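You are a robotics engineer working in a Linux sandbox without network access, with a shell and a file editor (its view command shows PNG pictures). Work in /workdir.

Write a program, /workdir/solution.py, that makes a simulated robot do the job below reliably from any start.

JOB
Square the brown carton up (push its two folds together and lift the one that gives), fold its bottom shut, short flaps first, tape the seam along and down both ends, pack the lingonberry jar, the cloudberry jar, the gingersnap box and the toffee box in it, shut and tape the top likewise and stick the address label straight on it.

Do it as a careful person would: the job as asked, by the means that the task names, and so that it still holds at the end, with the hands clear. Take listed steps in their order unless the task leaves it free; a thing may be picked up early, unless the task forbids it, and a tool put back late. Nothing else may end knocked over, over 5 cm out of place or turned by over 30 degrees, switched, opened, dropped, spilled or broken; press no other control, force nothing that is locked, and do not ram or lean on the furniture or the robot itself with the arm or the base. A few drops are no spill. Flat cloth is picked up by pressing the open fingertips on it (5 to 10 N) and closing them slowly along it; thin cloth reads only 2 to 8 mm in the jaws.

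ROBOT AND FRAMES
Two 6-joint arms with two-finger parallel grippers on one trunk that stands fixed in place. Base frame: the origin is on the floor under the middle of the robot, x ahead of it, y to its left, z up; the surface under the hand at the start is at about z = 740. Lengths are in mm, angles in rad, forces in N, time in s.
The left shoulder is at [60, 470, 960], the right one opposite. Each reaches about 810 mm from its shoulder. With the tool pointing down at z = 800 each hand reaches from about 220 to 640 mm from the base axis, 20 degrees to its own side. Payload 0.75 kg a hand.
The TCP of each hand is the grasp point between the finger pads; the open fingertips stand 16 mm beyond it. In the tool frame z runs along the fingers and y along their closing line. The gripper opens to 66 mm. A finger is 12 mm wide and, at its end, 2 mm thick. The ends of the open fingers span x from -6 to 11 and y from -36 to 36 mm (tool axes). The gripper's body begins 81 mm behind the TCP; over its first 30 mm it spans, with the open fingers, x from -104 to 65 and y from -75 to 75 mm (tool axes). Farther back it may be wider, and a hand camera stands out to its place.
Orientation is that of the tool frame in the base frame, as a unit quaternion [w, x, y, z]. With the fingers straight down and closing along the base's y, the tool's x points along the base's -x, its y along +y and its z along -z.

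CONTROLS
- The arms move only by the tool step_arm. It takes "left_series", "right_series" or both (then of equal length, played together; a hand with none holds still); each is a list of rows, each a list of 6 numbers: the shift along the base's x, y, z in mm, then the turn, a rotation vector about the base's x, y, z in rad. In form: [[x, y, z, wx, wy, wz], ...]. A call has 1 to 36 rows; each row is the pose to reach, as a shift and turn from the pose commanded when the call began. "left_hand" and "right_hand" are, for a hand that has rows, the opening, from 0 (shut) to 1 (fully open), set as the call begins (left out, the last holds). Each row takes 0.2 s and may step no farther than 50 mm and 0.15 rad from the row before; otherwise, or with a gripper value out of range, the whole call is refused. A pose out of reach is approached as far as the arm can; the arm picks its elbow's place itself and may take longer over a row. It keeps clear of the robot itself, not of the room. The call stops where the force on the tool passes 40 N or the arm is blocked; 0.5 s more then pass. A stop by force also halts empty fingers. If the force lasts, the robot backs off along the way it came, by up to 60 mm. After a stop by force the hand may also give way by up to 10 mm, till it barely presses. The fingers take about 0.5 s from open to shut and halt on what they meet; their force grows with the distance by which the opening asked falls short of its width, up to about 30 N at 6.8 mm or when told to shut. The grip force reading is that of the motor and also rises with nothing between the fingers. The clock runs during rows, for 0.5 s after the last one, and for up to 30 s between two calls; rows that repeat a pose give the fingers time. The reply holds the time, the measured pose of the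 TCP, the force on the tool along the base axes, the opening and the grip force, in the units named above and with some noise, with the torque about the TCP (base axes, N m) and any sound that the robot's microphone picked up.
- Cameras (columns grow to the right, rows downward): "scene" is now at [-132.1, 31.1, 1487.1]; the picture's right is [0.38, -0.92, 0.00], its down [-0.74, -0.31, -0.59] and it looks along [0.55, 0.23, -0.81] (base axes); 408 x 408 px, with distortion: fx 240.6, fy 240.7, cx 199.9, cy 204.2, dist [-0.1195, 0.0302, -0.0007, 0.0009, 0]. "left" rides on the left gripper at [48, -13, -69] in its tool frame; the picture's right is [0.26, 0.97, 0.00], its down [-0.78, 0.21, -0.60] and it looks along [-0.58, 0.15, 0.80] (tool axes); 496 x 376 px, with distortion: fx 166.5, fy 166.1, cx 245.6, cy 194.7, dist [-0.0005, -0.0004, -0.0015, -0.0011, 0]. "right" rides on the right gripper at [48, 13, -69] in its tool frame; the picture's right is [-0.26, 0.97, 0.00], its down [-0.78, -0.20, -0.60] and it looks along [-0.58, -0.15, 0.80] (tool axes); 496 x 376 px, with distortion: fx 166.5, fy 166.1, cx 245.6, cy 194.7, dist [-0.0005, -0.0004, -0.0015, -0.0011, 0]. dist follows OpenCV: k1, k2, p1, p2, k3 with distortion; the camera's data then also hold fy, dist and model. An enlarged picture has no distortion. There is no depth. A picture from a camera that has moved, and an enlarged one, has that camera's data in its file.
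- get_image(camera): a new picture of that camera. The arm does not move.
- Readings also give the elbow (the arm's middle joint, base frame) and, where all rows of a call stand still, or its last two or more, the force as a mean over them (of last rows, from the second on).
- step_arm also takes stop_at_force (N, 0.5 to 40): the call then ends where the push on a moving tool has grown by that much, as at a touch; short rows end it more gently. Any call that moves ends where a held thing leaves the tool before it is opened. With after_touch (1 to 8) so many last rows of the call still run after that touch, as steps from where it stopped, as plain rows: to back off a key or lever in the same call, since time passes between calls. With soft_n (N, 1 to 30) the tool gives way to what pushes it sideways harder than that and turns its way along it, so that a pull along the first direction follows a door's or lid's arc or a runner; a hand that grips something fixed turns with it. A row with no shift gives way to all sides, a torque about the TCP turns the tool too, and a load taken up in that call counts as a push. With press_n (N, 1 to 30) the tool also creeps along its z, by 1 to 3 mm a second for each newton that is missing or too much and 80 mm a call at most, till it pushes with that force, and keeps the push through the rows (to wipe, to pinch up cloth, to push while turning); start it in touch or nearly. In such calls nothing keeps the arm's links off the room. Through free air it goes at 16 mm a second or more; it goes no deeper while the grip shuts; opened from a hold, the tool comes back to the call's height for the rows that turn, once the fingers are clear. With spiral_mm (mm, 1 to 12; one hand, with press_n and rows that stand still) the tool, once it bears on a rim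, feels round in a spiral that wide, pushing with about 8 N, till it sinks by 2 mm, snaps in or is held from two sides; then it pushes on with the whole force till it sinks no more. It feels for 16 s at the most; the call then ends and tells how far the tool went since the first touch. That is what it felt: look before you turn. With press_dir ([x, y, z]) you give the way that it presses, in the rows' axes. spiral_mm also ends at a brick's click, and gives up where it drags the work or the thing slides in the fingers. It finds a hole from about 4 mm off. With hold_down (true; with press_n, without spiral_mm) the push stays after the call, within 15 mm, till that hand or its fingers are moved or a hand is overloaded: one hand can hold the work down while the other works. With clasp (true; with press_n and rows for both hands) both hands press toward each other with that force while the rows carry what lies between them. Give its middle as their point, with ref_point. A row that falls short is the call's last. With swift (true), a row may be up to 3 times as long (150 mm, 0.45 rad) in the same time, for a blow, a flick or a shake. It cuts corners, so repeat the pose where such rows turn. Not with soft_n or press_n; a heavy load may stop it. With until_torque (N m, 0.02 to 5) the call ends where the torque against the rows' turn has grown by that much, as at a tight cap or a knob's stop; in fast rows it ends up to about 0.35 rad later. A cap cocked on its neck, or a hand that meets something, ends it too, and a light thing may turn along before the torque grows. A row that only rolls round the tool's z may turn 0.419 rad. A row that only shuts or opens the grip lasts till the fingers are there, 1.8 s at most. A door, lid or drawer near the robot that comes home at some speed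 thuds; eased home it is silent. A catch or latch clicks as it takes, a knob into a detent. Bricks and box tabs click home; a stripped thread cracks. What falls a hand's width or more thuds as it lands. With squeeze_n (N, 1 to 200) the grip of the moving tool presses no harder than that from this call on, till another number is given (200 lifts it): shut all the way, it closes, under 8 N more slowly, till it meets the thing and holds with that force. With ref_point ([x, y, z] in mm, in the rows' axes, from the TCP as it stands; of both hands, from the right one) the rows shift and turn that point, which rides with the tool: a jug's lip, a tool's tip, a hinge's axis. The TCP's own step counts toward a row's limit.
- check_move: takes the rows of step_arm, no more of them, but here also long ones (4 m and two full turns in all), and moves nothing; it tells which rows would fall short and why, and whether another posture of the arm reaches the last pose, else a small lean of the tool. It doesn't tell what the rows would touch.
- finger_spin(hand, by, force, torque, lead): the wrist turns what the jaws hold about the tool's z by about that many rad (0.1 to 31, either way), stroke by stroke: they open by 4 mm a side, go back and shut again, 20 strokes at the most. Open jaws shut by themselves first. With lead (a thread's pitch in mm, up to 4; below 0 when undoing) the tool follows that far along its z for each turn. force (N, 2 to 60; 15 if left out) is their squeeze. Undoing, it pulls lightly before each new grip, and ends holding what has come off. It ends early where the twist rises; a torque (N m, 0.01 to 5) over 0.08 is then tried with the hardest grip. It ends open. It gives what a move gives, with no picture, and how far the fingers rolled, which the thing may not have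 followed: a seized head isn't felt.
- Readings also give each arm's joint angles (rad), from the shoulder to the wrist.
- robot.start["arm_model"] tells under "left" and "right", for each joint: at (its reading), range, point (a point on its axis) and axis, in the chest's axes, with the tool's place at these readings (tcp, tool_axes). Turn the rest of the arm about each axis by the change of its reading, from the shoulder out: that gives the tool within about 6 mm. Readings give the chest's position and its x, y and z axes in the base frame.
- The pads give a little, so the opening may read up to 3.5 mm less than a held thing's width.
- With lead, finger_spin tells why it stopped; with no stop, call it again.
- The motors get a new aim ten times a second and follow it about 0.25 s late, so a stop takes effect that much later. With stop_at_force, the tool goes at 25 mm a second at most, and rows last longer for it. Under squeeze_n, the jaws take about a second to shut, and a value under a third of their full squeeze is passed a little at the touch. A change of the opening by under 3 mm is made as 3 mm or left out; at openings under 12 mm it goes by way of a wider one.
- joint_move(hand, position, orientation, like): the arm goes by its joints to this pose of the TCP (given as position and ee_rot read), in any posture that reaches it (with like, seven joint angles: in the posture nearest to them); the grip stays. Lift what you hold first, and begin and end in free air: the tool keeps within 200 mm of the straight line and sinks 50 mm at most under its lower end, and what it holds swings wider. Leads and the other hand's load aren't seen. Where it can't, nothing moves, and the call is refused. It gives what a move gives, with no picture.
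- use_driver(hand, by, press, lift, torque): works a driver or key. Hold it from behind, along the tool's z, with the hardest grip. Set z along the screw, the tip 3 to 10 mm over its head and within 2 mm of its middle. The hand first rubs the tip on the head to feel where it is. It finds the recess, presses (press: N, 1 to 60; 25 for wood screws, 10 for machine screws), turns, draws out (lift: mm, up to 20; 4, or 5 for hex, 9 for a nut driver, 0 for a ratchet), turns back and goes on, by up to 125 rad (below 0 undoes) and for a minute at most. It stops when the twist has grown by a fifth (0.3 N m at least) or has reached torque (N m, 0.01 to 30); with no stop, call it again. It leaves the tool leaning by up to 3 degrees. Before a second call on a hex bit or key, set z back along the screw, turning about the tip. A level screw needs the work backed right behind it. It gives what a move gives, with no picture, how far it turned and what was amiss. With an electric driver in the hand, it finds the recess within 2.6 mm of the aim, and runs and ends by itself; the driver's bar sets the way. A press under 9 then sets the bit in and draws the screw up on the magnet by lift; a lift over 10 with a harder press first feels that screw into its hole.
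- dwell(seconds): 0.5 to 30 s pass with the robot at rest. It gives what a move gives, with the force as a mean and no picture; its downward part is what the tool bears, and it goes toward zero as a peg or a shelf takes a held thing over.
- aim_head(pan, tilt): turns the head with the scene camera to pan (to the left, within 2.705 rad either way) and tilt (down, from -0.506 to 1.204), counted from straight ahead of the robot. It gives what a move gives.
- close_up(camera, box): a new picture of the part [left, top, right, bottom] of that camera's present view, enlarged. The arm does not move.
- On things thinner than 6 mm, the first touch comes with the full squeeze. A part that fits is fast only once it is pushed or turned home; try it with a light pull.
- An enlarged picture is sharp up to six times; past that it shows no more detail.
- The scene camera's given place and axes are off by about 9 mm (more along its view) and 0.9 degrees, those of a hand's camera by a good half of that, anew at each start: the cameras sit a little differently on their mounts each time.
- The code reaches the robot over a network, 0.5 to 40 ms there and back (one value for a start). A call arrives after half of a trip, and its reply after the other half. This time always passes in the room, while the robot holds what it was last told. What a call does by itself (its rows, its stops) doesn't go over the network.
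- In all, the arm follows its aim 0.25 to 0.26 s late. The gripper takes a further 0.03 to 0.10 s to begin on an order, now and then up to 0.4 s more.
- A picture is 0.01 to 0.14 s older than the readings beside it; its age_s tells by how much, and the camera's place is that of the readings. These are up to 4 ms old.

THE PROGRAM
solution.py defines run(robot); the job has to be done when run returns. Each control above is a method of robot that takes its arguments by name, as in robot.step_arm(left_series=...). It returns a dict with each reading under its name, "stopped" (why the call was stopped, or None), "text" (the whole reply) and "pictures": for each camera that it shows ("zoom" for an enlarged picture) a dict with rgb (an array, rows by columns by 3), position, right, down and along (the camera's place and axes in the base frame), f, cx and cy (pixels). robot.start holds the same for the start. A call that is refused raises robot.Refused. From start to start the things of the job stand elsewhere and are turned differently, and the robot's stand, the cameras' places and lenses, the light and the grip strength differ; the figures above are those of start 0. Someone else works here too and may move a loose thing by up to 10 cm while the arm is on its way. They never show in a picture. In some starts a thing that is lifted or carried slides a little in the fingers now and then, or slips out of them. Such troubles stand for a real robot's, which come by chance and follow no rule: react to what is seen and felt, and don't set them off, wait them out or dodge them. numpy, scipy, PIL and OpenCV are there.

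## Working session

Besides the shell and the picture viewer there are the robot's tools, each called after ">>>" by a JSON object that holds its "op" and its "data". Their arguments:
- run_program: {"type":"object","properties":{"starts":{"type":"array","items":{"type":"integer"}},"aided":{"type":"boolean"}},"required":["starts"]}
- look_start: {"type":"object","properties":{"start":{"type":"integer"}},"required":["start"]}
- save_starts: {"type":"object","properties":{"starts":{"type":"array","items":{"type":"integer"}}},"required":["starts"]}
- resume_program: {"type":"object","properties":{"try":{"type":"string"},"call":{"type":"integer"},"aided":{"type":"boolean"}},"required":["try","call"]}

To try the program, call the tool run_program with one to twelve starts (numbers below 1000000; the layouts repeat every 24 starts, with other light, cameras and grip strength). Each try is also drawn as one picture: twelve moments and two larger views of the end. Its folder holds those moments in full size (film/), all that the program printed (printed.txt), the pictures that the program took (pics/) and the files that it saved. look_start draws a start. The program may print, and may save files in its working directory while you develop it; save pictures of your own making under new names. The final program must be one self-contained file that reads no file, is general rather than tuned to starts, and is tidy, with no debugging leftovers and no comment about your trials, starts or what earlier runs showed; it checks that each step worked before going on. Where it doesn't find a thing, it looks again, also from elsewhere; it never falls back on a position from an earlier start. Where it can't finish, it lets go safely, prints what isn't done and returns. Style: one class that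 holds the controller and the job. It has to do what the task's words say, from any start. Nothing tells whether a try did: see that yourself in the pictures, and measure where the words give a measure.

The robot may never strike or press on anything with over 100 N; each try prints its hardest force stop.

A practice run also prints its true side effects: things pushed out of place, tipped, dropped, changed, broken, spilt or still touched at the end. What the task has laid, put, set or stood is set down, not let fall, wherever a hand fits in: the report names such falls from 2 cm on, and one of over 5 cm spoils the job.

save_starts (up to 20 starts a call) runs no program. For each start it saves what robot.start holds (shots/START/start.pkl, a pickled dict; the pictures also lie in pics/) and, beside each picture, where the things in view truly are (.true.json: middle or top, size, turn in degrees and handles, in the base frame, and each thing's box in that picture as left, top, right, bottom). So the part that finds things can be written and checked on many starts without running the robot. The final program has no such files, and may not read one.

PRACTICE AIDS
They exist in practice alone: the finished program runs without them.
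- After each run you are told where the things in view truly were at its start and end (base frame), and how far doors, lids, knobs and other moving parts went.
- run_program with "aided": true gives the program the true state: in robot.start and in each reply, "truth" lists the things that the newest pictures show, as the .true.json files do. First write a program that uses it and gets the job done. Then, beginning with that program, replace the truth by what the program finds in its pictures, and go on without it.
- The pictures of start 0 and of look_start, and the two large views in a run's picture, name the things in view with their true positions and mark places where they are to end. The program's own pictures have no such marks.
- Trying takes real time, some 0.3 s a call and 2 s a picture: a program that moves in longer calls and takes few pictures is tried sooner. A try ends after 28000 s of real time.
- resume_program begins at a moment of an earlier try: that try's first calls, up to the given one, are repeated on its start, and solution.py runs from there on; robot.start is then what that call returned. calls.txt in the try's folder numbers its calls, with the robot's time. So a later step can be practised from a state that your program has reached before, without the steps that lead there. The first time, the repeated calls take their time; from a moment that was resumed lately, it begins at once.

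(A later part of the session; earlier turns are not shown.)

```bash
cd /workdir/dev; cat c1_motion.py c3_plan.py
```

```text
class Motion:
    SAG = vec(0, -3.9, -1.8, -12, -3, 0) / 1000           # rad for each N m of the arm's weight
    RUB = vec(2.4, 9.0, 8.3, 2.8, 4.1, 3.1) / 1000        # rad that a joint trails its command
    GIVE = vec(5.5, 4.2, 2.6, 11, 9, 60) / 1000           # rad for each N m of a load
    RUB_LOADED = vec(0, 1.5, 0, 0, 0, 0) / 1000           # and more for each N m

    def init_motion(self, robot):
        self.robot = robot
        self.reading = robot.start
        self.joint_error = {h: np.zeros(6) for h in HANDS}
        self.mount_error = {c: np.zeros(6) for c in HANDS + ('scene',)}
        self.aim, self.sent, self.slack, self.trim = {}, {}, {}, {}
        self.grasp = None
        self.push = {}
        self.opening = {h: 66.0 for h in HANDS}
        self.held = {h: [] for h in HANDS}
        self.world, self.things, self.wood = {}, {}, {}
        for hand in HANDS:
            self.restart(hand)
            self.resync(hand)

    # ------------------------------------------------------------------ arms

    def call(self, name, **arguments):
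        reply = getattr(self.robot, name)(**arguments)
        if 'left_position' in reply:
            self.reading = reply
        return reply

    def heard(self):
        return ' '.join(line for line in self.reading['text'].splitlines() if line.startswith('heard'))

    def read_joints(self, hand):
        return np.delete(np.array(self.reading[hand + '_joint angles'], float), 2)

    def joints(self, hand):
        return self.read_joints(hand) + self.joint_error[hand]

    def pose(self, hand):
        return forward(hand, self.joints(hand))

    def aimed(self, hand):
        return forward(hand, self.aim[hand])

    def width(self, hand):
        return self.reading[hand + '_gripper_width']

    def restart(self, hand):
        """Take the arm's present pose as the commanded one."""
        self.aim[hand] = self.joints(hand)
        self.sent[hand] = self.read_joints(hand)
        self.slack[hand] = np.zeros(6)
        self.trim[hand] = np.zeros(6)

    def resync(self, hand):
        """In free air: reckon the commanded pose anew from the reading."""
        self.aim[hand] = self.joints(hand)
        self.trim[hand] = np.zeros(6)
        self.sent[hand] = self.order(hand, self.aim[hand])

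    def order(self, hand, q):
        """The joint command that brings the soft, rubbing joints to the true angles q."""
        self.slack[hand] = np.clip(self.slack[hand] + (q - self.aim[hand]) / 0.002, -1, 1)
        self.trim[hand] = self.trim[hand] * np.exp(-np.abs(q - self.aim[hand]) / 0.08)
        self.aim[hand] = q
        weight = arm_weight(hand, q)
        order = q - self.joint_error[hand] + self.SAG * weight + self.trim[hand]
        if hand == 'right' and self.grasp is not None:
            order = order + self.GIVE * joint_torques(*joint_axes(hand, q), within(forward(hand, q), self.grasp)[0], 4.0 * UP)
        if hand in self.push:
            order = order + self.GIVE * joint_torques(*joint_axes(hand, q), *within(forward(hand, q), self.push[hand]))
        return order + self.slack[hand] * (self.RUB + self.RUB_LOADED * np.abs(weight))

    def send(self, orders, grips=None, **options):
        """Play lists of joint commands; says whether the arms went through without a stop."""
        hands = list(orders)
        self.opening.update(grips or {})
        last = {h: self.sent[h] for h in hands}
        rows = []
        for step in zip(*orders.values()):
            step = dict(zip(hands, step))
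            parts = max(self.row_count(h, last[h], step[h]) for h in hands)
            rows += [{h: last[h] + (step[h] - last[h]) * (k + 1) / parts for h in hands} for k in range(parts)]
            last = step
        while rows:
            series = {h: [] for h in hands}
            begin = {h: forward(h, self.sent[h]) for h in hands}
            count = 0
            for row in rows[:36]:
                poses = {h: forward(h, row[h]) for h in hands}
                turns = {h: turn_of(poses[h][1] @ begin[h][1].T) for h in hands}
                if max(np.linalg.norm(t) for t in turns.values()) > 2.8:
                    break
                for h in hands:
                    series[h].append([float(v) for v in (*(poses[h][0] - begin[h][0]), *turns[h])])
                count += 1
            arguments = {h + '_series': series[h] for h in hands}
            arguments.update({h + '_hand': float(np.clip(w / 66.0, 0, 1)) for h, w in (grips or {}).items()})
            if self.call('step_arm', **arguments, **options)['stopped']:
                for h in hands:
                    self.restart(h)
                return False
            self.sent.update(rows[count - 1])
            rows = rows[count:]
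            if any(f'{h} hand out of reach' in self.reading['text'] and np.abs(self.sent[h] - self.read_joints(h)).max() > 0.1 for h in hands):
                for h in hands:
                    self.resync(h)
                return False
        return True

    @staticmethod
    def row_count(hand, q0, q1):
        p, r = forward(hand, np.linspace(q0, q1, 7))
        turns = turn_of(r[1:] @ np.swapaxes(r[:-1], 1, 2))
        return max(1, math.ceil(6 * max(np.linalg.norm(np.diff(p, axis=0), axis=1).max() / 46,
                                        np.linalg.norm(turns, axis=1).max() / 0.138)))

    def play(self, tracks, grips=None, rest=0, **options):
        """Play lists of true joint angles, one list a hand; the shorter list waits at its end."""
        length = max(len(t) for t in tracks.values()) + rest
        return self.send({h: [self.order(h, t[min(i, len(t) - 1)]) for i in range(length)] for h, t in tracks.items()}, grips, **options)

    def leap(self, hand, q):
        """Go by the joints, which is the only sure way through the straight wrist."""
        orders = np.linspace(self.sent[hand], self.order(hand, q), 7)[1:]
        position, axes = forward(hand, orders[-1])
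        try:
            went = not self.call('joint_move', hand=hand, position=position.tolist(), like=np.insert(orders[-1], 2, 0).tolist(),
                                 orientation=np.roll(Rotation.from_matrix(axes).as_quat(), 1).tolist())['stopped']
            self.sent[hand] = orders[-1]
        except self.robot.Refused:
            went = self.send({hand: list(orders)})
        if not went or np.abs(self.joints(hand) - q).max() > 0.15:
            self.resync(hand)
            return False
        return True

    def trace(self, paths, stride=20.0, swing=0.09):
        """Joint tracks along straight lines through poses (position, axes), the hands in step."""
        tracks = {}
        for hand, poses in subdivide({h: [self.aimed(h), *p] for h, p in paths.items()}, stride, swing).items():
            track, room = inverse(hand, *poses, np.sign(self.aim[hand][4]))
            if room[1:].min() < min(-11, room[0] - 1) or np.abs(np.diff(track, axis=0)).max() > 1.2:
                raise Failed(f'the {hand} hand cannot reach {np.round(paths[hand][-1][0])}')
            tracks[hand] = list(track[1:])
        return tracks

    def follow(self, paths, stride=20.0, swing=0.09, grips=None, **options):
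        """Go along straight lines through poses. The joints' friction can feign a push, so one stop is passed over."""
        tracks = self.trace(paths, stride, swing)
        if not self.play(tracks, grips, **options):
            done = int(np.argmin(sum(np.abs(np.array(t) - self.aim[h]).sum(axis=1) for h, t in tracks.items())))
            if not self.play({h: t[done:] for h, t in tracks.items()}, grips, **options):
                raise Failed(f'the {" or the ".join(paths)} hand is held up')

    def grip(self, grips, rows=3, **options):
        return self.send({h: [self.sent[h]] * rows for h in grips}, grips, **options)

    def bear(self, forces):
        """Let the fingertips press with about these forces, which turn with the hands, from now on; None ends it."""
        for hand, force in forces.items():
            self.push.pop(hand, None)
            if force is not None:
                self.push[hand] = TIP * UP, self.aimed(hand)[1].T @ force
        return self.send({h: list(np.linspace(self.sent[h], self.order(h, self.aim[h]), 6)[1:]) for h in forces})

    def lag(self, hand):
        """How far the TCP is behind its aim."""
        return self.aimed(hand)[0] - self.pose(hand)[0]

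    def take_in(self, hand, part):
        """In free air: put a part of the lag down to the commanded pose, which is known only by reckoning."""
        position, axes = forward(hand, self.sent[hand])
        twist = turn_of(self.pose(hand)[1] @ self.aimed(hand)[1].T)
        axes = turn(part * twist * (np.linalg.norm(twist) > 0.025)) @ axes
        self.sent[hand] = inverse(hand, position - part * self.lag(hand), axes, np.sign(self.sent[hand][4]))[0]

    def settle(self, *hands, within=1.5):
        """In free air: take out what is left between aim and reading."""
        for _ in range(2):
            orders = {}
            for h in hands:
                miss = self.aim[h] - self.joints(h)
                if np.linalg.norm(self.lag(h)) > within or np.abs(miss).max() > 0.015 * within:
                    moving = np.abs(miss) > 0.002
                    self.trim[h] = self.trim[h] + np.where(moving, 0.8 * miss, 0)
                    self.slack[h] = np.where(moving, np.sign(miss), self.slack[h])
                    orders[h] = list(np.linspace(self.sent[h], self.order(h, self.aim[h]), 5)[1:])
            if orders:
                self.send(orders)

    # --------------------------------------------------------------- cameras

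    def corrected(self, camera, picture, q=None, joint_error=None, mount=None):
        """A picture with its camera's true place."""
        mount = self.mount_error[camera] if mount is None else mount
        if camera == 'scene':
            axes = np.column_stack([picture['right'], picture['down'], picture['along']])
            return displaced(picture, picture['position'] + axes @ mount[:3], axes @ turn(mount[3:]) @ axes.T)
        q = self.read_joints(camera) if q is None else q
        joint_error = self.joint_error[camera] if joint_error is None else joint_error
        (p0, r0), (p1, r1) = forward(camera, q), forward(camera, q + joint_error)
        return displaced(picture, p1 + r1 @ (r0.T @ (picture['position'] - p0) + mount[:3]), r1 @ turn(mount[3:]) @ r0.T)

    def picture(self, camera):
        return self.call('get_image', camera=camera)['pictures'][camera]

    def enlarged(self, camera, box):
        return self.call('close_up', camera=camera, box=[int(round(v)) for v in box])['pictures']['zoom']


class Planner:
    BODY = [block((-300, -640, 0), (178, 640, 838))] + [block((-90, y - 110, 800), (135, y + 110, 1000)) for y in (-470, 470)]
    PALM = [block((-38, -76, -101), (19, 76, -76)), block((-115, -22, -141), (-38, 22, -95)),
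            block((19, -30, -92), (65, 30, -72)), block((-32, -38, -137), (24, 38, -101)),
            block((-28, -30, -225), (28, 30, -137))]
    PALM_SKIN = skin(PALM, 26)
    FOREARM = skin([block((-30, -32, -28), (290, 32, 28))], 45)

    # -------------------------------------------------------------- planning

    @staticmethod
    def finger_points(opening):
        """Points on the fingers, and which of them belong to the tips."""
        points = []
        for z in (16, 4, -8, -21, -34, -48, -62, -76):
            low, high = np.interp(z, (-57, 16), (-27, -2)), np.interp(z, (-57, 16), (27, 11))
            for y in (opening / 2, min(76, opening / 2 + 3 + 0.466 * (16 - z))):
                points += [(x, s * y, z) for x in (low, high) for s in (1, -1)]
        points = np.array(points)
        return points, points[:, 2] > -25

    def arm_boxes(self, hand, q, opening=None, held=None):
        elbow, _, upper, fore, _, _ = arm_frames(hand, q)
        half = (self.opening[hand] if opening is None else opening) / 2
        fingers = [block((-13, -half - 14, -10), (16, half + 14, 16)), block((-27, -half - 38, -76), (27, half + 38, -10))]
        return (placed(forward(hand, q), self.PALM + fingers + (self.held[hand] if held is None else held))
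                + placed((elbow, fore), [block((-35, -35, -32), (300, 35, 32))])
                + placed((shoulder_of(hand), upper), [block((-35, -50, 0), (80, 50, 330))]))

    def obstacles(self, *without):
        return self.BODY + [b for name, boxes in self.world.items() if name not in without for b in boxes]

    def clearance(self, hand, track, avoid, touch=None, opening=None, held=None):
        """The arm's least distance from the boxes and the table at each posture.
        With `touch`, the fingertips and what they hold may meet those boxes and the table."""
        elbow, wrist, upper, fore, _, axes = arm_frames(hand, np.asarray(track))
        ahead = np.cross(upper[..., 1], UP)
        fingers, tips = self.finger_points(self.opening[hand] if opening is None else opening)
        held = self.held[hand] if held is None else held
        ends = np.concatenate([fingers[tips]] + ([skin(held, 24)] if held else []))
        turned = np.swapaxes(axes, 1, 2)
        origin = (wrist + 200 * axes[..., 2])[:, None]
        body = origin + np.concatenate([fingers[~tips], self.PALM_SKIN]) @ turned
        ends = origin + ends @ turned
        forearm = elbow[:, None] + self.FOREARM @ np.swapaxes(fore, 1, 2)
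        strict = avoid + list(touch or ())
        least = np.min([gaps(body, strict), gaps(forearm, strict), body[..., 2].min(axis=1) - TABLE,
                        gaps(ends, avoid), np.einsum('ij,ij->i', wrist - shoulder_of(hand), ahead) - 70], axis=0)
        if hand == 'right' and self.grasp is not None:      # the gun would swivel in a steep hand
            least = np.minimum(least, 300 * (0.66 - np.abs(axes[:, 2, 2])))
        return least if touch is not None else np.minimum(least, ends[..., 2].min(axis=1) - TABLE)

    def rate(self, paths, avoid, touch=None, openings=None, held=None, beat=-np.inf, bends=None, kink=-1.0):
        """How well the hands can follow their poses: the least room (mm) to limits and obstacles, and the tracks.
        The wrists have to stay bent by `kink`."""
        openings, held, score, tracks = openings or {}, held or {}, 40.0, {}
        options = {}
        for hand, poses in subdivide(paths, 30, 0.17).items():
            options[hand] = []
            for bend in (bends[hand],) if bends else (1, -1):
                track, room = inverse(hand, *poses, bend)
                room = room.min() - 60 * max(0.0, np.abs(np.diff(track, axis=0)).max() - 0.5) - 4 * (bend < 0)
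                room = min(room, 80 * (np.abs(track[:, 4]).min() - kink))
                options[hand].append((room, bend, track))
            score = min(score, max(options[hand])[0])
        for hand, found in options.items():
            if score <= beat:
                return score, None
            tracks[hand] = max(found)[2]
            score = min(score, self.clearance(hand, tracks[hand], avoid, touch, openings.get(hand), held.get(hand)).min())
        if len(tracks) == 2 and score > beat:
            for k in np.unique(np.linspace(0, len(tracks['left']) - 1, 6).astype(int)):
                right = self.arm_boxes('right', tracks['right'][k], openings.get('right'), held.get('right'))
                score = min(score, 12 + self.clearance('left', tracks['left'][k:k + 1], [], right, openings.get('left'), []).min())
        return score, tracks

    def choose(self, variants, avoid, touch=None, enough=20.0, beat=-np.inf, **options):
        """The best of (key, paths) pairs, or the first with enough room: its room, key, paths and tracks.
        Hands that don't depend on each other come with their own (key, path) pairs; a tuple holds groups of variants."""
        best = (beat, None, None, None)
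        if isinstance(variants, tuple):
            for group in variants:
                if best[0] < enough:
                    best = max(best, self.choose(group, avoid, touch, enough, best[0], **options), key=lambda b: b[0])
            return best
        if isinstance(variants, dict):
            found = {}
            for hand, own in variants.items():
                found[hand] = self.choose(((key, {hand: path}) for key, path in own), avoid, touch, enough, beat, **options)
                if found[hand][2] is None:
                    return best
            variants = [({h: f[1] for h, f in found.items()}, {h: f[2][h] for h, f in found.items()})]
        for key, paths in variants:
            score, tracks = self.rate(paths, avoid, touch, beat=best[0] + 0.5, **options)
            if score > best[0] + 0.5:
                best = (score, key, paths, tracks)
                if score >= enough:
                    break
        return best

    def free_way(self, hand, goal, avoid, opening):
        """Postures from the arm's present one to `goal` between which it is clear of everything."""
        for options in ((28, 1.5, 0), (16, 1.5, 0), (22, 4, 250), (12, 8, 400), (6, 14, 800)):
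            way = self.search_way(hand, goal, avoid, opening, *options)
            if way is not None:
                return way
        raise Failed(f'the {hand} arm finds no free way')

    def search_way(self, hand, goal, avoid, opening, margin, give, tries):
        start = self.aim[hand]
        ends = self.clearance(hand, [start, goal], avoid, opening=opening)
        ends = np.minimum(np.maximum(ends - give, np.minimum(ends - 1.5, 1)), margin)
        tips = forward(hand, np.array([start, goal]))[0]

        def clear(a, b):
            way = np.linspace(a, b, 2 + int(np.abs((b - a) * (1.3, 1.3, 1, 0.5, 0.6, 0.4)).sum() / 0.04))
            away = np.linalg.norm(forward(hand, way)[0][:, None] - tips, axis=2)
            need = np.minimum((ends + np.maximum(away - 15, 0) * margin / 200).min(axis=1), margin)
            for part in (slice(None, None, 5), slice(None)):
                if (self.clearance(hand, way[part], avoid, opening=opening) < need[part]).any():
                    return False
            return True

        def exits(q):
            """Postures just above or behind one."""
            pose, found = forward(hand, q), [q]
            for up, back in ((50, 0), (0, 60), (60, 60), (130, 0), (130, 90), (220, 40)):
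                near, room = inverse(hand, *raised(backed(pose, back), up), np.sign(q[4]))
                if room > 0 and np.abs(near - q).max() < 1.2:
                    found.append(near)
            found += [q + vec(0, -lift, 0, 0, 0, 0) for lift in (0.2, 0.45, 0.8) if q[1] - lift > -1.2]
            return [e for e in found if e is q or clear(q, e)]

        def length(way):
            return np.abs(np.diff(way, axis=0) * (1.3, 1.3, 1, 0.5, 0.6, 0.5)).max(axis=1).sum() + 0.03 * len(way)

        def nearest(tree, q):
            return tree[np.argmin(np.linalg.norm((np.array([branch[-1] for branch in tree]) - q) * (1.3, 1.3, 1, 0.5, 0.6, 0.4), axis=1))]

        if clear(start, goal):
            return [goal]
        first, last = exits(start), exits(goal)
        for way in sorted(([start, a, b, goal] for a in first for b in last), key=length):
            if clear(way[1], way[2]):
                return way[1:]
        random = np.random.default_rng(tries)
        trees = [[start, q] for q in first], [[goal, q] for q in last]
        for attempt in range(tries):
            own, other = trees[attempt % 2], trees[1 - attempt % 2]
            target = (start + goal) / 2 + vec(0, -0.35, -0.2, 0, 0, 0) + random.normal(size=6) * (0.5, 0.35, 0.45, 1, 0.9, 0.6)
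            target = np.clip(target, JOINT_RANGE[:, 0] + 0.2, JOINT_RANGE[:, 1] - 0.2)
            branch = nearest(own, target)
            q = branch[-1] + (target - branch[-1]) * min(1, 0.6 / length([branch[-1], target]))
            if clear(branch[-1], q):
                own.append(branch + [q])
                if clear(q, nearest(other, q)[-1]):
                    way = (own[-1] + nearest(other, q)[::-1])[::1 - 2 * (attempt % 2)]
                    kept = [0]
                    while kept[-1] < len(way) - 1:
                        kept.append(next(k for k in range(len(way) - 1, 0, -1) if k == kept[-1] + 1 or clear(way[kept[-1]], way[k])))
                    return [way[k] for k in kept[1:]]
        return None

    def sweep(self, hand, way, pace):
        """A track through postures, easing in and out."""
        way = np.array([self.aim[hand], *way])
        fine = np.concatenate([way[:1]] + [np.linspace(a, b, 25)[1:] for a, b in zip(way, way[1:])])
        p, r = forward(hand, fine)
        steps = np.max([np.linalg.norm(np.diff(p, axis=0), axis=1) / 42, np.abs(np.diff(fine, axis=0)).max(axis=1) / 0.14,
                        np.linalg.norm(turn_of(r[1:] @ np.swapaxes(r[:-1], 1, 2)), axis=1) / 0.125], axis=0)
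        rows = np.r_[0, np.cumsum(steps + 1e-6)] / pace
        marks = np.r_[np.linspace(0, rows[-1], math.ceil(rows[-1]) + 1)[1:-1], rows[-1] - min(0.3, rows[-1] / 3), rows[-1]]
        return list(np.column_stack([np.interp(marks, rows, fine[:, j]) for j in range(6)]))

    def travel(self, goals, grips=None, pace=1.0, without=()):
        """Go to joint angles through free air, both arms at once where they keep clear of each other."""
        grips, avoid = grips or {}, self.obstacles(*without)
        widths = {**self.opening, **grips}
        if len(goals) == 2:
            tracks = {h: self.sweep(h, self.free_way(h, q, avoid, widths[h]), pace) for h, q in goals.items()}
            pairs = [[t[min(k, len(t) - 1)] for t in (tracks['left'], tracks['right'])]
                     for k in range(max(len(t) for t in tracks.values()))]
            apart = [self.clearance('left', [a], self.arm_boxes('right', b), opening=66)[0] for a, b in pairs]
            bent = all(np.abs(np.array(t)[:, 4]).min() > 0.1 for t in tracks.values())
            if bent and min(apart) >= min(25, apart[0] - 2, apart[-1] - 2) and self.play(tracks, grips):
                return self.arrive(*goals)
        for hand in sorted(goals, key=lambda h: SIDE[h] * forward(h, goals[h])[0][1]):
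            others = avoid + self.arm_boxes(OTHER[hand], self.aim[OTHER[hand]])
            for _ in range(3):
                track = self.sweep(hand, self.free_way(hand, goals[hand], others, widths[hand]), pace)
                if self.swing(hand, track, {hand: grips[hand]} if hand in grips else None):
                    break
                self.resync(hand)
            else:
                raise Failed(f'the {hand} arm does not get through')
            self.arrive(hand)

    def swing(self, hand, track, grips):
        for straight, part in itertools.groupby(track[:-1], key=lambda q: abs(q[4]) < 0.22):
            part = list(part)
            after = track[[q is part[-1] for q in track].index(True) + 1]
            if straight and after[4] * self.aim[hand][4] < 0:
                if not self.leap(hand, after):
                    return False
            elif after is not track[-1]:
                if not self.play({hand: part}, grips):
                    return False
            else:
                return self.play({hand: part + [after]}, grips)
        return self.play({hand: track[-1:]}, grips)

    def arrive(self, *hands):
        for hand in hands:
            if not self.held[hand]:
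                self.take_in(hand, 0.8 if np.linalg.norm(self.lag(hand)) > 3 else 0.25)

    def posture(self, hand, pose):
        (q, room), (flipped, other) = inverse(hand, *pose, 1), inverse(hand, *pose, -1)
        if max(room, other) < 0:
            raise Failed(f'the {hand} hand cannot reach {np.round(pose[0])}')
        return q if room > 0 else flipped

    def park(self, *hands, pace=1.0):
        goals = {h: self.posture(h, (vec(300, -520 * SIDE[h], 1090), DOWN)) for h in hands}
        goals = {h: q for h, q in goals.items() if np.abs(q - self.aim[h]).max() > 0.05}
        self.travel(goals, pace=pace)
```

```bash
cd /workdir/dev; sed -n 222,290p c4_shape.py; cat dev.py; cat sp.py wt.py mock.py mall.sh mshow.sh lq.sh f1.py mk.py
```

```text
        stations = [(carton['lean'], -14)] + [s for s in ((10, 8), (30, 5), (80, 2), (110, 0), (130, 0), (146, 0)) if s[0] > carton['lean']]
        return tuple(map(ways, (0, -25, 25)))

    def short_flap_ways(self, carton):
        return self.ways_of_each(carton, dict.fromkeys(HANDS, ((0,), (12,), (-12,), (-22,))),
                                 lambda h, skew: [self.at_short_flap(h, carton['top'], a, skew) for a in (-25, 30, 90, 135, 160)])

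    def long_flap_path(self, carton, hand, side, skew, dip, x=0.0):
        top, start = carton['top'], min(0, carton['upper'][1 + side])
        stations = [(part * start, 55) for part in (1, 0.7, 0.35) if start < -12 or part == 1]
        stations += [(0, 55), (20, 55), (45, 55), (60, 52), (75, 50), (95, 48)]
        path = [self.at_long_flap(hand, top, *station, side, skew, dip) for station in stations]
        outside = path[0][0] + vec(0, 20 * side, -2), path[0][1]
        return [within(carton['floor'], (p + vec(SIDE[hand] * x, 0, 0), r)) for p, r in (raised(outside, 70), outside, *path)]

    def astride_path(self, carton, hand, side, skew, dip):
        stations = ((min(0, carton['upper'][1 + side]), 55), (20, 55), (45, 54), (60, 50), (75, 46), (95, 43))
        path = [self.astride(hand, carton['top'], *station, side, skew, dip) for station in stations]
        outside = path[0][0] + vec(0, 20 * side, -2), path[0][1]
        return [within(carton['floor'], pose) for pose in (raised(outside, 70), outside, *path)]

    def long_flap_ways(self, carton, hand, side):
        for x, dip, skew in itertools.product((0, 16, 32), (50, 60), (12, 0, 25, -12)):
            yield (skew, dip, x), {hand: self.long_flap_path(carton, hand, side, skew, dip, x)}

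    def second_flap_rooms(self, carton, without=()):
        """For each hand and side that the long flaps may be begun with, the room for the other hand on the other side."""
        return {(h, side): self.room_for(self.long_flap_ways(carton, OTHER[h], -side), 0, -30, without) for side in (-1, 1) for h in HANDS}

    def first_flap_ways(self, carton, without=()):
        """One hand folds a long flap. Meanwhile the other one holds the empty carton by the opposite flap,
        or keeps both short flaps of the packed one down."""
        top, panels, rooms = carton['top'], carton_panels(carton), self.second_flap_rooms(carton, without)
        rooms = {(h, side): room for (h, side), room in rooms.items() if carton['upper'][1 - side] < max(15, carton['upper'][1 + side] + 1)}
        beginnings = [key for key, room in rooms.items() if room >= min(max(rooms.values()), 6)]
        for dip, (hand, side), (lean, way), skew in itertools.product((50, 40), beginnings, ((90, -1), (80, 1), (90, 1), (80, -1)), (0, 12, -12)):
            other, k = OTHER[hand], 1 - side
            if top == UPRIGHT:
                hold = within(carton['floor'], reaching(vec(0, -26 * side, top - 19), tool(90 * way * side, lean), (5, 0, TIP)))
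            else:
                hold = within(panels[SIDES[k], 'upper'], (vec(0, 0, 18), rz(-90 * k) @ facing(other, lean - 22 + 10 * way)))
            path = self.long_flap_path(carton, hand, side, skew, dip, 62) if top == UPRIGHT else self.astride_path(carton, hand, side, skew, dip)
            yield (hand, side, skew, dip), {hand: path, other: [raised(hold, 85), hold]}

    def splay_ways(self, carton):
        """Each hand bends one long flap out of the way."""
        return tuple(self.ways_of_each(carton, {h: [(way * SIDE[h], s, d) for d in (50, 60) for s in (25, 12, 0, -12)] for h in HANDS},
                                       lambda h, *key: [self.at_long_flap(h, carton['top'], a, 55, *key, True) for a in (20, -30, -70, -110)])
                     for way in (1, -1))

    def first_end_ways(self, carton, grasp):
        top = carton['top']
        for lean in (-65, -55, -45):
            gun = [self.at_seam(grasp, top, *p) for p in ((FIRST, lean, 25), (FIRST, lean), (124, lean), (95, -10), (25, -5))]
            for hold in ((-12, 0, 0, 45), (-12, 0, 0, 37), (-12, 0, 15, 37)):
                yield (lean, hold), on_floor(carton, [{'left': self.on_top(top, 0, *hold), 'right': g} for g in gun])

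    def last_end_way(self, carton, grasp, avoid, beat=-np.inf):
        """The room, the gun's lean and tilt, and the left hand's hold for the left end, where the arms cross.
        The more level the gun, the less does the roller's push pry the jaws open."""
        top, walls, gun = carton['top'], carton_boxes(carton), placed(grasp, GUN)
        holds = list(itertools.product((10, -30), (0, 35), (-10, 15, -30, 35, -50), (45, 55, 35, 65)))
        best = (beat, None, None, None)
        for lean, tilt in ((78, 0), (78, 14), (78, 26), (72, 26)):
            path = [self.at_seam(grasp, top, *p, tilt=tilt) for p in ((-125, lean, 12), (-134, lean, -5), (LAST, lean))] + [self.cutting(grasp, top)]
            right, room = inverse('right', *map(np.array, zip(*[within(carton['floor'], p) for p in path])), TAPING['right'])
            room = min(room.min() - 10, self.clearance('right', right, avoid, walls, 22, gun).min() + 10)
            if room > best[0] and best[0] < 15:
import pickle, time, json, os
np.set_printoptions(precision=1, suppress=True, linewidth=170)
TRACE=[]
class Dev:
    n=0
    def call(self,name,**k):
        self.n+=1
        try: r=super().call(name,**k)
        except self.robot.Refused as e: print('REFUSED',name,str(e)[:200]); raise
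        if not hasattr(self,'truth'): self.truth={}
        self.take_truth(r)
        if 'left_position' in r: TRACE.append(dict(n=self.n,name=name,t=r['time_s'],stop=r['stopped'],heard=self.heard(),floor=(self.carton or {}).get('floor'),**{h:dict(q=self.joints(h),aim=self.aim[h].copy(),read=self.read_joints(h),slack=self.slack[h].copy(),trim=self.trim[h].copy(),err=self.joint_error[h].copy(),moved=h+'_series' in k,F=np.array(r[h+'_ft_force']),T=np.array(r[h+'_wrist_torque']),w=r[h+'_gripper_width']) for h in HANDS}))
        if r.get('stopped'): print('STOP',self.n,r['stopped'][:90])
        for l in r['text'].split('\n'):
            if not l.startswith(('time_s','left_','right_','chest','head pan','left joints','right joints','picture','truth','taken','stops so far','stopped in')) and 'heard: rip' not in l and 'times; it has' not in l and l.strip() and name!='check_move' and not self.mock(): print('  >>',self.n,l[:200])
        return r
    def take_truth(self,r):
        if r.get('truth'):
            self.fresh=set()
            for t in r['truth']:
                if getattr(self,'gauge',None):
                    a,d=self.gauge; t=dict(t); f=lambda p:[round(float(v),1) for v in rz(a)@vec(*p)+d]
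                    if 'centre' in t: t['centre']=f(t['centre'])
                    if 'yaw' in t: t['yaw']=round(t['yaw']+a,1)
                    if t.get('handles'): t['handles']=[f(h) for h in t['handles']]
                k=t['name'].replace('brown carton ','').replace('brown ',''); self.truth[k]=t; self.fresh.add(k)
    def free_way(self,hand,goal,*a):
        t=time.time(); w=super().free_way(hand,goal,*a)
        if getattr(self,'verbose',0) or time.time()-t>3: print('   way',hand,'%.1fs'%(time.time()-t),*[np.degrees(q).round().astype(int) for q in [self.aim[hand]]+w])
        return w
    def show(self,*hs,tag=''):
        for h in hs:
            p,R=self.pose(h)
            print(self.n,tag,h[0],'p',p,'lag',self.lag(h),'rot',np.degrees(turn_of(self.aimed(h)[1]@R.T)),'F',np.round(self.reading[h+'_ft_force']),'w',self.width(h),self.reading[h+'_gripper_force'])
    def dump(self,name):
        pickle.dump({k:v for k,v in self.__dict__.items() if k not in('robot','reading','heard','ties','log','last','choose') and not callable(v)},open(name+'.pkl','wb'))
LEAF={0:(175,116,318,117),1:(241,96,385,83),2:(185,92,325,71),3:(218,71,362,50),4:(215,94,357,80),5:(216,85,357,86),6:(218,64,358,80),7:(234,104,378,84),8:(233,55,372,90),9:(215,87,357,89),10:(210,107,348,81),11:(184,105,322,122),12:(172,100,307,128),13:(255,103,395,77),14:(176,52,318,75),15:(217,113,355,96),16:(253,88,394,98),17:(215,107,355,103),18:(162,81,302,63),19:(166,85,306,104),20:(230,78,370,80),21:(250,52,395,53),22:(235,82,376,101),23:(172,65,312,78)}
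class Truth:
    """perception stand-ins"""
    def note(s,name,score,frame):
        k={'label':'address label','gun':'blue tape gun','board':'preserve board'}.get(name,name); t=s.truth.get(k)
        if 'jar' in k and t: t=min([s.truth[j] for j in ITEMS[2:]],key=lambda t:np.linalg.norm(frame[0]-t['centre']))
        if s.joint_error['left'].any() and score<0.55 and name!='board': print('  ',name[:8],'%.2f'%score,*([(frame[0]-t['centre'])[:2],'' if 'jar' in k else round(wrap(yaw_of(frame)-t['yaw'],180),1)] if t else [frame[0][:2]]),end='\n' if name==ITEMS[3] else ';')
    def set_gauge(s):
        P=[(s.things[n][0][:2],vec(*s.truth[k]['centre'][:2])) for n,k in (('carton','carton'),('label','address label'),('gun','blue tape gun'),('toffee box',)*2,('gingersnap box',)*2) if n in s.things and k in s.truth]
        A,Bq=map(np.array,zip(*P)); f=lambda x:(Bq@rz(x[0])[:2,:2].T+x[1:]-A).ravel()
        x=least_squares(f,np.zeros(3),loss='cauchy').x; s.gauge=(x[0],vec(*x[1:],0))
    def mock(s): return type(s.robot).__name__=='Mock'
    def true_world(s,i):
        T=s.truth; fr=lambda t:(vec(*t['centre']),rz(t['yaw']))
        s.set_thing('board',fr(T['preserve board'])); s.things['label']=fr(T['address label'])
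        s.things.update({k:fr(T[k]) for k in ITEMS})
        for k in ITEMS: s.world[k]=item_boxes(k,s.things[k])
        if 'address label' in T: s.world['label']=placed(fr(T['address label']),[block((-60,-35,-75),(60,85,0)),block((-38,-57,-2),(38,0,0))])
        s.things['gun']=fr(T['blue tape gun']); s.world['gun']=placed(s.things['gun'],GUN)
        u=LEAF[i]; p,q=vec(900-3*u[1],700-3*u[0],TABLE),vec(900-3*u[3],700-3*u[2],TABLE)
        s.world['leaflet']=placed(((p+q)/2,rz(bearing(q-p))@rx(-15)),[block((-215,0,0),(215,20,280))])
    def true_carton(s):
        T=s.truth; c=T['carton']; yaw=c['yaw']; x,y,z=c['centre']
        t=[T[k]['now'] for k in('right wall','left wall') if k in s.fresh] or [T.get('left wall',{'now':88})['now']]; t=t[0]
        now=lambda k,e:T.get('%s %s flap'%(k,e),{'now':0})['now']
        if c['tilt']<45: return lying_carton(x,y,yaw,t)
        if c['tilt']>135:
            o=vec(x,y,0)+rz(yaw)@vec(70*cos(t),0,0); k=lying_carton(*(o-rz(yaw)@vec(70*cos(t),0,0))[:2],yaw,t,True); k['upper']=vec(*[now(a,'top') for a in('back','right','front','left')]); return k
        up=1 if z>830 else -1; o=vec(x,y,0)+rz(yaw)@vec(70*cos(t),up*71.75,0)
        if up>0: return standing_carton(o[0],o[1],yaw,BOTTOM_UP,[now(a,'bottom') for a in('front','right','back','left')],t)
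        return standing_carton(o[0],o[1],yaw,UPRIGHT,[now(a,'top') for a in('back','right','front','left')],180-t)
    def record(s,tag,view,**more):
        if s.mock(): return
        view={k:v for k,v in view.items() if k not in('colours','edges','layers')}
        cv2.imwrite('s%03d_%s.png'%(s.n,tag),view['rgb'][...,::-1])
        pickle.dump(dict(tag=tag,view=view,**more,things=dict(s.things),held=dict(s.held),wood=s.wood,truth={k:dict(v) for k,v in s.truth.items()},fresh=set(s.fresh),prior=s.carton,q={h:s.joints(h) for h in HANDS},open={h:s.width(h) for h in HANDS},grasp=s.grasp,world=dict(s.world)),open('d%03d_%s.pkl'%(s.n,tag),'wb'))
    def off(s,c):
        if 'carton' not in s.fresh: return ''
        t=s.true_carton(); r=relative(t['floor'],c['floor'])
        return ' err %s %.0f tilt %d lean %.0f %s'%(r[0][:2].round(),yaw_of(r),s.truth['carton']['tilt'],t['lean'],t['upper'].round())
    def look(s,point,width):
        s.last=super().look(point,width); return s.last
    def note_carton(s,width,score,c,found):
        s.record('carton',s.last)
        print(s.n,'%.0fs carton'%s.reading['time_s'],width,'%.2f'%score,c['floor'][0][:2].round(),round(yaw_of(c['floor'])),'lean %.0f'%c['lean'],c['upper'].round(),'|'+s.off(c))
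    def note_confirm(s,view,found):
        s.record('confirm',view)
        if not found or found[0]<0.42: print(s.n,'  confirm',found and '%.2f'%found[0],s.off(s.carton))
    def note_opened(s,view,scores):
        s.record('up',view); print(s.n,'  opened',np.round(scores,2).tolist(),s.off(s.carton))
    def note_thing(s,name,tag,view,score,frame):
        s.record('thing',view,name=name,how=tag); k={'label':'address label','gun':'blue tape gun'}.get(name,name); t=s.truth.get(k) if k in s.fresh else None
        if 'jar' in k and t: t=min([s.truth[j] for j in ITEMS[2:] if j in s.truth],key=lambda t:np.linalg.norm(frame[0]-t['centre']))
        print(s.n,'  ',tag,name[:6],'%.2f'%score,frame[0][:2].round(),*([(frame[0]-t['centre']).round(),'' if 'jar' in k else round(wrap(yaw_of(frame)-t['yaw'],180)),'tilt',t['tilt']] if t else []))
    def note_set(s,hand,name):
        if s.mock(): return
        s.record('set',s.look_by(hand),name=name,hand=hand); t=s.truth.get(name)
        if 'jar' in name and t: t=min([s.truth[j] for j in ITEMS[2:] if j in s.truth],key=lambda t:np.linalg.norm(s.things[name][0]-t['centre']))
        if t: print(s.n,'   set',name[:6],hand,relative(s.carton['floor'],(vec(*t['centre']),np.eye(3)))[0].round(),round(t['yaw']-yaw_of(s.carton['floor'])),'tilt',t['tilt'])
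    def true_grasp(s):
        g=s.truth.get('blue tape gun')
        if not g or not g.get('handles') or 'blue tape gun' not in s.fresh: return None
        C=vec(*g['centre']); d=unit(vec(*g['handles'][0])-C); p,R=s.pose('right'); y=R@GUN_GRASP[1][:,1]
        z=unit(np.cross(-d,y)); G=np.column_stack([-d,np.cross(z,-d),z])@rz(-math.degrees(math.atan2(18,94)))
        return relative((p,R),(C,G))
    def note_grasp(s,score,g,view):
        t=s.true_grasp(); s.record('grasp2',view,true=t); rl=lambda g:g[0]+g[1]@ROLLER
        print(s.n,'  grasp %.2f'%score,'turn %.0f'%np.degrees(turn_of(g[1]@GUN_GRASP[1].T))[1],'err',t and (rl(g)-rl(t)).round(),'w',s.width('right'))
    def guide(s,*st,**k):
        super().guide(*st,**k)
        if not s.mock() and s.truth and SWIVEL and k.get('force') and (st[-1][0] in(FIRST-12,20,-49,-95,LAST) or st[-1][0] in(92,-134) and 'rip' in s.heard()):
            keep=s.reading; heard=s.heard(); v=s.look_by('right'); t=s.true_grasp(); s.record('rc',v); s.reading=keep
            if t: print(s.n,'     at',st[-1][0],'f %.1f steer %.0f'%(k['force'],s.steer),heard[7:],'w',s.width('right'),'turn %.0f'%np.degrees(turn_of(t[1]@GUN_GRASP[1].T))[1],relative(s.carton['floor'],within(within(s.pose('right'),t),(ROLLER,np.eye(3))))[0].round(),'tilt',s.tilt)
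    def note_clasp(s,paths,k):
        if s.mock() or not CLASP: return
        keep=s.reading; v=s.look(s.pose('left')[0]/2+s.pose('right')[0]/2,450); s.record('clasp',v); s.reading=keep; c=s.truth['carton']; R=s.carton['floor'][1]
        print(s.n,'   clasp',k,'%.0f'%s.reach_across(),*[((s.pose(h)[0]-paths[h][k][0])@R).round().astype(int) for h in HANDS],'tilt',c['tilt'],'yaw',c['yaw'],'z',c['centre'][2])
    def note_tape(s,view): s.record('tape',view)
    def note_label(s,view,score,frame):
        s.record('label',view); t=s.truth.get('address label'); r=relative(s.carton['floor'],frame)
        print(s.n,'  label %.2f'%score,r[0].round(),round(yaw_of(r)),t and (relative(s.carton['floor'],(vec(*t['centre']),np.eye(3)))[0].round(),round(t['yaw']-yaw_of(s.carton['floor'])),t['tilt']))
    def pick(s,what,ways,grips,touch=(),without=(),**options):
        choose=s.choose; got=[]
        def spy(*a,**k): got.append(choose(*a,**k)); return got[-1]
        s.choose=spy
        try: return super().pick(what,ways,grips,touch,without,**options)
        finally:
            del s.choose
            if got and got[-1][0]<9: print('   pick',what,'%.0f'%got[-1][0],str(got[-1][1])[:70])
    def next_step(s):
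        t=time.process_time(); f=super().next_step(); s.dump('at%03d'%s.n)
        print('== %d %s %.0fs cpu %.0f'%(s.n,f.__name__,s.reading['time_s'],time.process_time()),*(['plan %.0f'%(time.process_time()-t)] if time.process_time()-t>5 else []))
        if (f.__name__,s.carton['top'])==UNTIL or f.__name__==UNTIL: raise KeyError('until')
        return f
    def let_everything_go(s):
        if not s.mock(): s.record('mishap',s.look(s.carton['frame'][0],600))
        s.mishaps=getattr(s,'mishaps',0)+1
        if s.mishaps>MISHAPS: raise KeyError('mishaps')
        return super().let_everything_go()
    def get_ready(s):
        if STATE: return
        if s.mock():
            s.overview=s.picture('scene'); s.true_world(layout_of(s)); s.set_carton(s.true_carton()); return
        super().get_ready()
        if s.truth: s.set_gauge()
class Mocked:
    def __getattribute__(s,name):
        if name in MOCKED and type(object.__getattribute__(s,'robot')).__name__=='Mock': return lambda *a:MOCKED[name]
        return object.__getattribute__(s,name)
    def width(s,hand):
        return HANDLE if s.mock() and hand=='right' and s.opening[hand] in(0,HANDLE) else super().width(hand)
MOCKED=dict(see_carton=None,confirm_carton=None,has_opened=True,see=None,confirm=np.zeros(3),see_grasp=None,is_taped=True,find_label=True,has_item=True,take_stock=None)
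UNTIL=None; MISHAPS=2; SWIVEL=False; CLASP=False
LAYC= {0: [434.0, 280.0], 1: [506.0, 215.0], 2: [508.0, 156.0], 3: [518.0, 107.0], 4: [507.0, 249.0], 5: [534.0, 130.0], 6: [517.0, 141.0], 7: [467.0, 62.0], 8: [518.0, 76.0], 9: [484.0, 130.0], 10: [458.0, 92.0], 11: [427.0, 140.0], 12: [446.0, 340.0], 13: [504.0, 106.0], 14: [529.0, 271.0], 15: [519.0, 170.0], 16: [474.0, 16.0], 17: [446.0, 111.0], 18: [515.0, 246.0], 19: [467.0, 262.0], 20: [537.0, 179.0], 21: [592.0, 36.0], 22: [520.0, 124.0], 23: [497.0, 199.0]}
def layout_of(b): return min(LAYC,key=lambda i:np.hypot(*(vec(*LAYC[i])-b.truth['address label']['centre'][:2])))
def quiet(f):
    def run(robot):
        import contextlib,traceback,sys
        if type(robot).__name__=='Mock': return f(robot)
        out=sys.stdout
        with open('log.txt','w',buffering=1) as o, contextlib.redirect_stdout(o):
            try: f(robot); print('END')
            except Exception as e:
                tb=traceback.extract_tb(e.__traceback__); print('EXC',repr(e),[(t.name,t.lineno) for t in tb][-5:])
        pickle.dump(TRACE,open('trace.pkl','wb'))
        print(''.join(open('log.txt').readlines()[-1:]))
    return run
from wt import *
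import os,time
def flat_of(b):
    c=b.c0; return lying_carton(*c['centre'][:2],c['yaw'],2)
if __name__=='__main__':
  for i in map(int,sys.argv[1:]):
    b=world(i); f='/tmp/sp%d.pkl'%i; b.init_job(); t0=time.time(); flat=flat_of(b); b.set_carton(flat)
    if not os.path.exists(f): pickle.dump((b.squaring_place(flat),b.working_place(BOTTOM_UP)),open(f,'wb'))
    (r,(c,shove)),(wr,w)=pickle.load(open(f,'rb')); sq=squared(c,shove); b.set_carton(sq)
    sr,sp=b.standing_place(sq,BOTTOM_UP)
    print(i,'flat',flat['floor'][0][:2],'%.0f'%yaw_of(flat['floor']),'sq %.0f'%r,sq['floor'][0][:2].round(),'%.0f'%yaw_of(sq['floor']),'shove',shove,'stand %.0f'%sr,sp and sp['floor'][0][:2].round(),'pinch %.0f'%b.room_for(b.pinch_ways(sq,sq),30,-30),'work %.0f'%wr,w['floor'][0][:2],'%.0f'%yaw_of(w['floor']),'%.0fs'%(time.time()-t0),flush=True)
"""truth worlds for offline planning"""
import runpy,sys,json,pickle,glob,subprocess
import numpy as np
src=''.join(open(f).read() for f in sorted(glob.glob('/workdir/dev/c[0-9]*.py')))
import re
exec(compile(src,'src','exec'))
np.set_printoptions(precision=1, suppress=True, linewidth=170)
Off=type('Off',tuple(globals()[c] for c in re.findall(r'^class (\w+):',src,re.M)[::-1]),{})
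LEAF={0:(175,116,318,117),1:(241,96,385,83),2:(185,92,325,71),3:(218,71,362,50),4:(215,94,357,80),5:(216,85,357,86),6:(218,64,358,80),7:(234,104,378,84),8:(233,55,372,90),9:(215,87,357,89),10:(210,107,348,81),11:(184,105,322,122),12:(172,100,307,128),13:(255,103,395,77),14:(176,52,318,75),15:(217,113,355,96),16:(253,88,394,98),17:(215,107,355,103),18:(162,81,302,63),19:(166,85,306,104),20:(230,78,370,80),21:(250,52,395,53),22:(235,82,376,101),23:(172,65,312,78)}
def truth(i):
    th={}
    for c in('scene','left','right'):
        for t in json.load(open(f'/workdir/shots/{i}/pics/000_{c}.true.json'))['things']: th[t['name'].replace('brown carton ','').replace('brown ','')]=t
    f=glob.glob(f'/workdir/runs/*_start{96+i}/survey.pkl')
    if f: th.update(pickle.load(open(f[0],'rb'))['truth'])
    return th
def world(i):
    T=truth(i); b=Off(); b.world={}; b.things={}; b.wood={}; b.grasp=None; b.opening=dict.fromkeys(HANDS,66.); b.held={h:[] for h in HANDS}; b.T=T
    fr=lambda t:(vec(*t['centre']),rz(t['yaw']))
    b.set_thing('board',fr(T['preserve board']))
    for k in ITEMS: b.set_thing(k,fr(T[k]))
    l=T['address label']; b.set_thing('label',fr(l))
    c=T.get('carton') or {'centre':[T['inside top']['centre'][0]+45,T['inside top']['centre'][1],742],'yaw':T['inside top']['yaw']}; b.c0=c
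    g=T.get('blue tape gun') or {'centre':[c['centre'][0]+25,c['centre'][1]-365,769],'yaw':5}; b.gun=fr(g); b.set_thing('gun',b.gun)
    if i in LEAF:
        u=LEAF[i]; p,q=vec(900-3*u[1],700-3*u[0],TABLE),vec(900-3*u[3],700-3*u[2],TABLE)
    else: p,q=vec(c['centre'][0]+235,c['centre'][1]+170,TABLE),vec(c['centre'][0]+235,c['centre'][1]-250,TABLE)
    b.world['leaflet']=placed(((p+q)/2,rz(bearing(q-p))@rx(-15)),[block((-215,0,0),(215,20,280))])
    return b
def diag(b,paths,touch=None,openings={},held={},without=()):
    out=[]; tr={}
    for h,poses in subdivide(paths,30,.17).items():
        o=[inverse(h,*poses,bd) for bd in(1,-1)]; k=int(o[1][1].min()-4>o[0][1].min()); q,room=o[k]; tr[h]=q; j=room.argmin()
        s='%s%s room %.0f@%d/%d q%s'%(h[0],'+-'[k],room.min(),j,len(room),np.degrees(q[j]).round().astype(int))
        for n,bx in [('body',b.BODY),('table',[])]+[(n,v) for n,v in b.world.items() if n not in without]:
            c=b.clearance(h,q,bx,[] if touch is not None else None,openings.get(h),held.get(h))
            t=b.clearance(h,q,[],[] if touch is not None else None,openings.get(h),held.get(h))
            if c.min()<20 and (n=='table' or c.min()<t.min()): s+=' %s %.0f@%d'%(n[:6],c.min(),c.argmin())
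        if touch: c=b.clearance(h,q,[],touch,openings.get(h),held.get(h)); s+=' touch %.0f@%d'%(c.min(),c.argmin())
        out.append(s)
    if len(tr)==2:
        c=[b.clearance('left',[tr['left'][k]],[],b.arm_boxes('right',tr['right'][k],openings.get('right'),held.get('right')),openings.get('left'),[])[0] for k in range(len(tr['left']))]
        out.append('arms %.0f@%d'%(min(c),np.argmin(c)))
    return ' | '.join(out)
#!/usr/bin/env python3
"""kinematic dry run of ../solution.py: mock.py START [state.pkl]"""
import sys,pickle,json,runpy,os,io,contextlib,traceback
import numpy as np
from c0_geom import *
class Refused(Exception): pass
class Mock:
    Refused=Refused
    def __init__(s,i,st):
        s.start=pickle.load(open(f'/workdir/shots/{i}/start.pkl','rb')); th={}
        for c in('scene','left','right'):
            for t in json.load(open(f'/workdir/shots/{i}/pics/000_{c}.true.json'))['things']: th[t['name']]=t
        import glob
        for f in glob.glob(f'/workdir/runs/*_start{96+i}/survey.pkl')[:1]: th.update({t['name']:t for t in pickle.load(open(f,'rb'))['truth'].values()})
        if 'blue tape gun' not in th and i==8: th['blue tape gun']={'name':'blue tape gun','centre':[427,-540,769],'yaw':-9,'tilt':0,'foot_top_z':[0,0],'handles':[]}
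        if st and st.get('truth'): th.update({t['name']:t for t in st['truth'].values()})
        s.start['truth']=list(th.values()); s.r=dict(s.start); s.pics=s.start['pictures']; s.t=0
        s.q={h:np.delete(np.array(s.r[h+'_joint angles']),2) for h in HANDS}
        if st and 'sent' in st:
            s.q=dict(st['sent']); s.start=s.rep()
    def rep(s):
        r=dict(s.r); r['time_s']=s.t; r['text']='heard: rip'
        for h in HANDS: r[h+'_joint angles']=list(np.insert(s.q[h],2,0)); r[h+'_position']=list(forward(h,s.q[h])[0])
        for h in HANDS: r[h+'_ft_force']=[0,0,min(20,5*max(0,766-forward(h,s.q[h])[0][2]))]
        return r
    def step_arm(s,**k):
        n=0
        for h in HANDS:
            if h+'_hand' in k: s.r[h+'_gripper_width']=66*k[h+'_hand']
            if h+'_series' not in k: continue
            p,R=forward(h,s.q[h]); n=len(k[h+'_series']); last=np.zeros(3),np.eye(3)
            for row in k[h+'_series']:
                T=turn(row[3:]); assert np.linalg.norm(row[:3]-last[0])<=50 and np.linalg.norm(turn_of(T@last[1].T))<=.15,'row too long'
                last=np.array(row[:3]),T
                q=min([inverse(h,p+row[:3],T@R,bd)[0] for bd in(1,-1)],key=lambda q:np.abs(q-s.q[h]).sum())
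                if (q<JOINT_RANGE[:,0]).any() or (q>JOINT_RANGE[:,1]).any() or np.linalg.norm(forward(h,q)[0]-p-row[:3])>1: q=None
                if q is None: print('MOCK unreachable',h,p+row[:3],file=sys.stderr)
                else: s.q[h]=q
        s.t+=.2*n+.5
        return s.rep()
    def joint_move(s,hand,position,orientation,like): s.q[hand]=np.delete(np.array(like),2); s.t+=2; return s.rep()
    def get_image(s,camera): return {**s.rep(),'pictures':s.pics}
    def close_up(s,camera,box): return {'text':'','stopped':None,'pictures':{'zoom':s.pics[camera]}}
    def aim_head(s,pan,tilt): return s.rep()
    def dwell(s,seconds): s.t+=seconds; return s.rep()
D='/tmp/mock/'+sys.argv[1]; os.makedirs(D,exist_ok=True)
g=runpy.run_path(os.environ.get('SOL','/workdir/solution.py')); os.chdir(D)
m=Mock(int(sys.argv[1]),pickle.load(open(g['STATE'],'rb')) if g.get('STATE') else None)
o=io.StringIO()
for k in('SAG','RUB','RUB_LOADED','GIVE'): setattr(g['B'],k,np.zeros(6))
try:
    with contextlib.redirect_stdout(o): g['run'](m)
    print(o.getvalue()[-6500:] if len(sys.argv)>2 else '','mock ok, %.0f s'%m.t)
except Exception: print(o.getvalue()[-600:]); traceback.print_exc(limit=-5)
#!/bin/bash
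# mall.sh layouts...: mock on a snapshot
cp /workdir/solution.py /tmp/snap.py; mkdir -p /tmp/mall; cd /workdir/dev
for i in "$@"; do SOL=/tmp/snap.py OMP_NUM_THREADS=1 nice python3 mock.py $i v > /tmp/mall/$i.txt 2>&1; done
#!/bin/bash
for i in "$@"; do echo "$i: $(grep -v '^== .*cpu [0-9]*$\|^The carton is' /tmp/mall/$i.txt | cut -c1-110 | tr '\n' ';' | tr -s ' ' | cut -c1-${W:-420}) $(grep -c 'stand_up' /tmp/mall/$i.txt)x $(grep '^==' /tmp/mall/$i.txt | tail -1 | cut -d' ' -f5-6)"; done
#!/bin/bash
# lq.sh START [N]: the log without what went well
d=$(ls -d /workdir/runs/*_start$1 | tail -1); python3 - $d/log.txt <<'PY' | tail -${2:-40} | cut -c1-${W:-170}
import sys,re
for l in open(sys.argv[1]):
    l=l.rstrip()
    m=re.search(r'(carton 450|see15 \w+|confirm \w+|grasp) (0\.\d\d)',l)
    if m and float(m[2])>0.45 and 'tilt 9' not in l.replace('tilt 90','') and not re.search(r'turn -?[12]\d',l): continue
    if re.search(r'^ties|^missing \[\]|dwell|REFUSED joint|heard: snap|^END|opened|set \w+ left.*tilt 0',l): continue
    if l.startswith('=='): print(l.split()[2][:9]+'@'+l.split()[1],end=' '); continue
    print(l)
PY
def run(robot):
    B(robot).run()
#!/usr/bin/env python3
"""mk.py exp.py [state.pkl]: builds ../solution.py for an experiment"""
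import sys,glob,base64,zlib,re,py_compile
src=''.join(open(f).read() for f in sorted(glob.glob('/workdir/dev/c[0-9]*.py')))
classes=[c for c in re.findall(r'^class (\w+):',src,re.M)]
src+='\n'+open('/workdir/dev/dev.py').read()
src+='\nclass B(Mocked,Truth,Dev,%s):\n    def __init__(self,robot):\n        self.truth={}; self.fresh=set(); self.robot=robot; self.init_motion(robot); self.init_job()\n        if STATE:\n            st=pickle.load(open(STATE,"rb")); st.pop("heard",0); st["push"]={}; self.__dict__.update(st)\n            if "aim" not in st: [(self.restart(h),self.resync(h)) for h in HANDS]\n        self.take_truth(robot.start)\n'%','.join(classes[::-1])
src+='import base64,zlib\nSTATE=%r\n'%(__import__('os').path.abspath(sys.argv[2]) if len(sys.argv)>2 else None)
src+=open(sys.argv[1]).read()+'\nrun=quiet(run)\n'
open('/workdir/solution.py','w').write(src); py_compile.compile('/workdir/solution.py',doraise=True)
```

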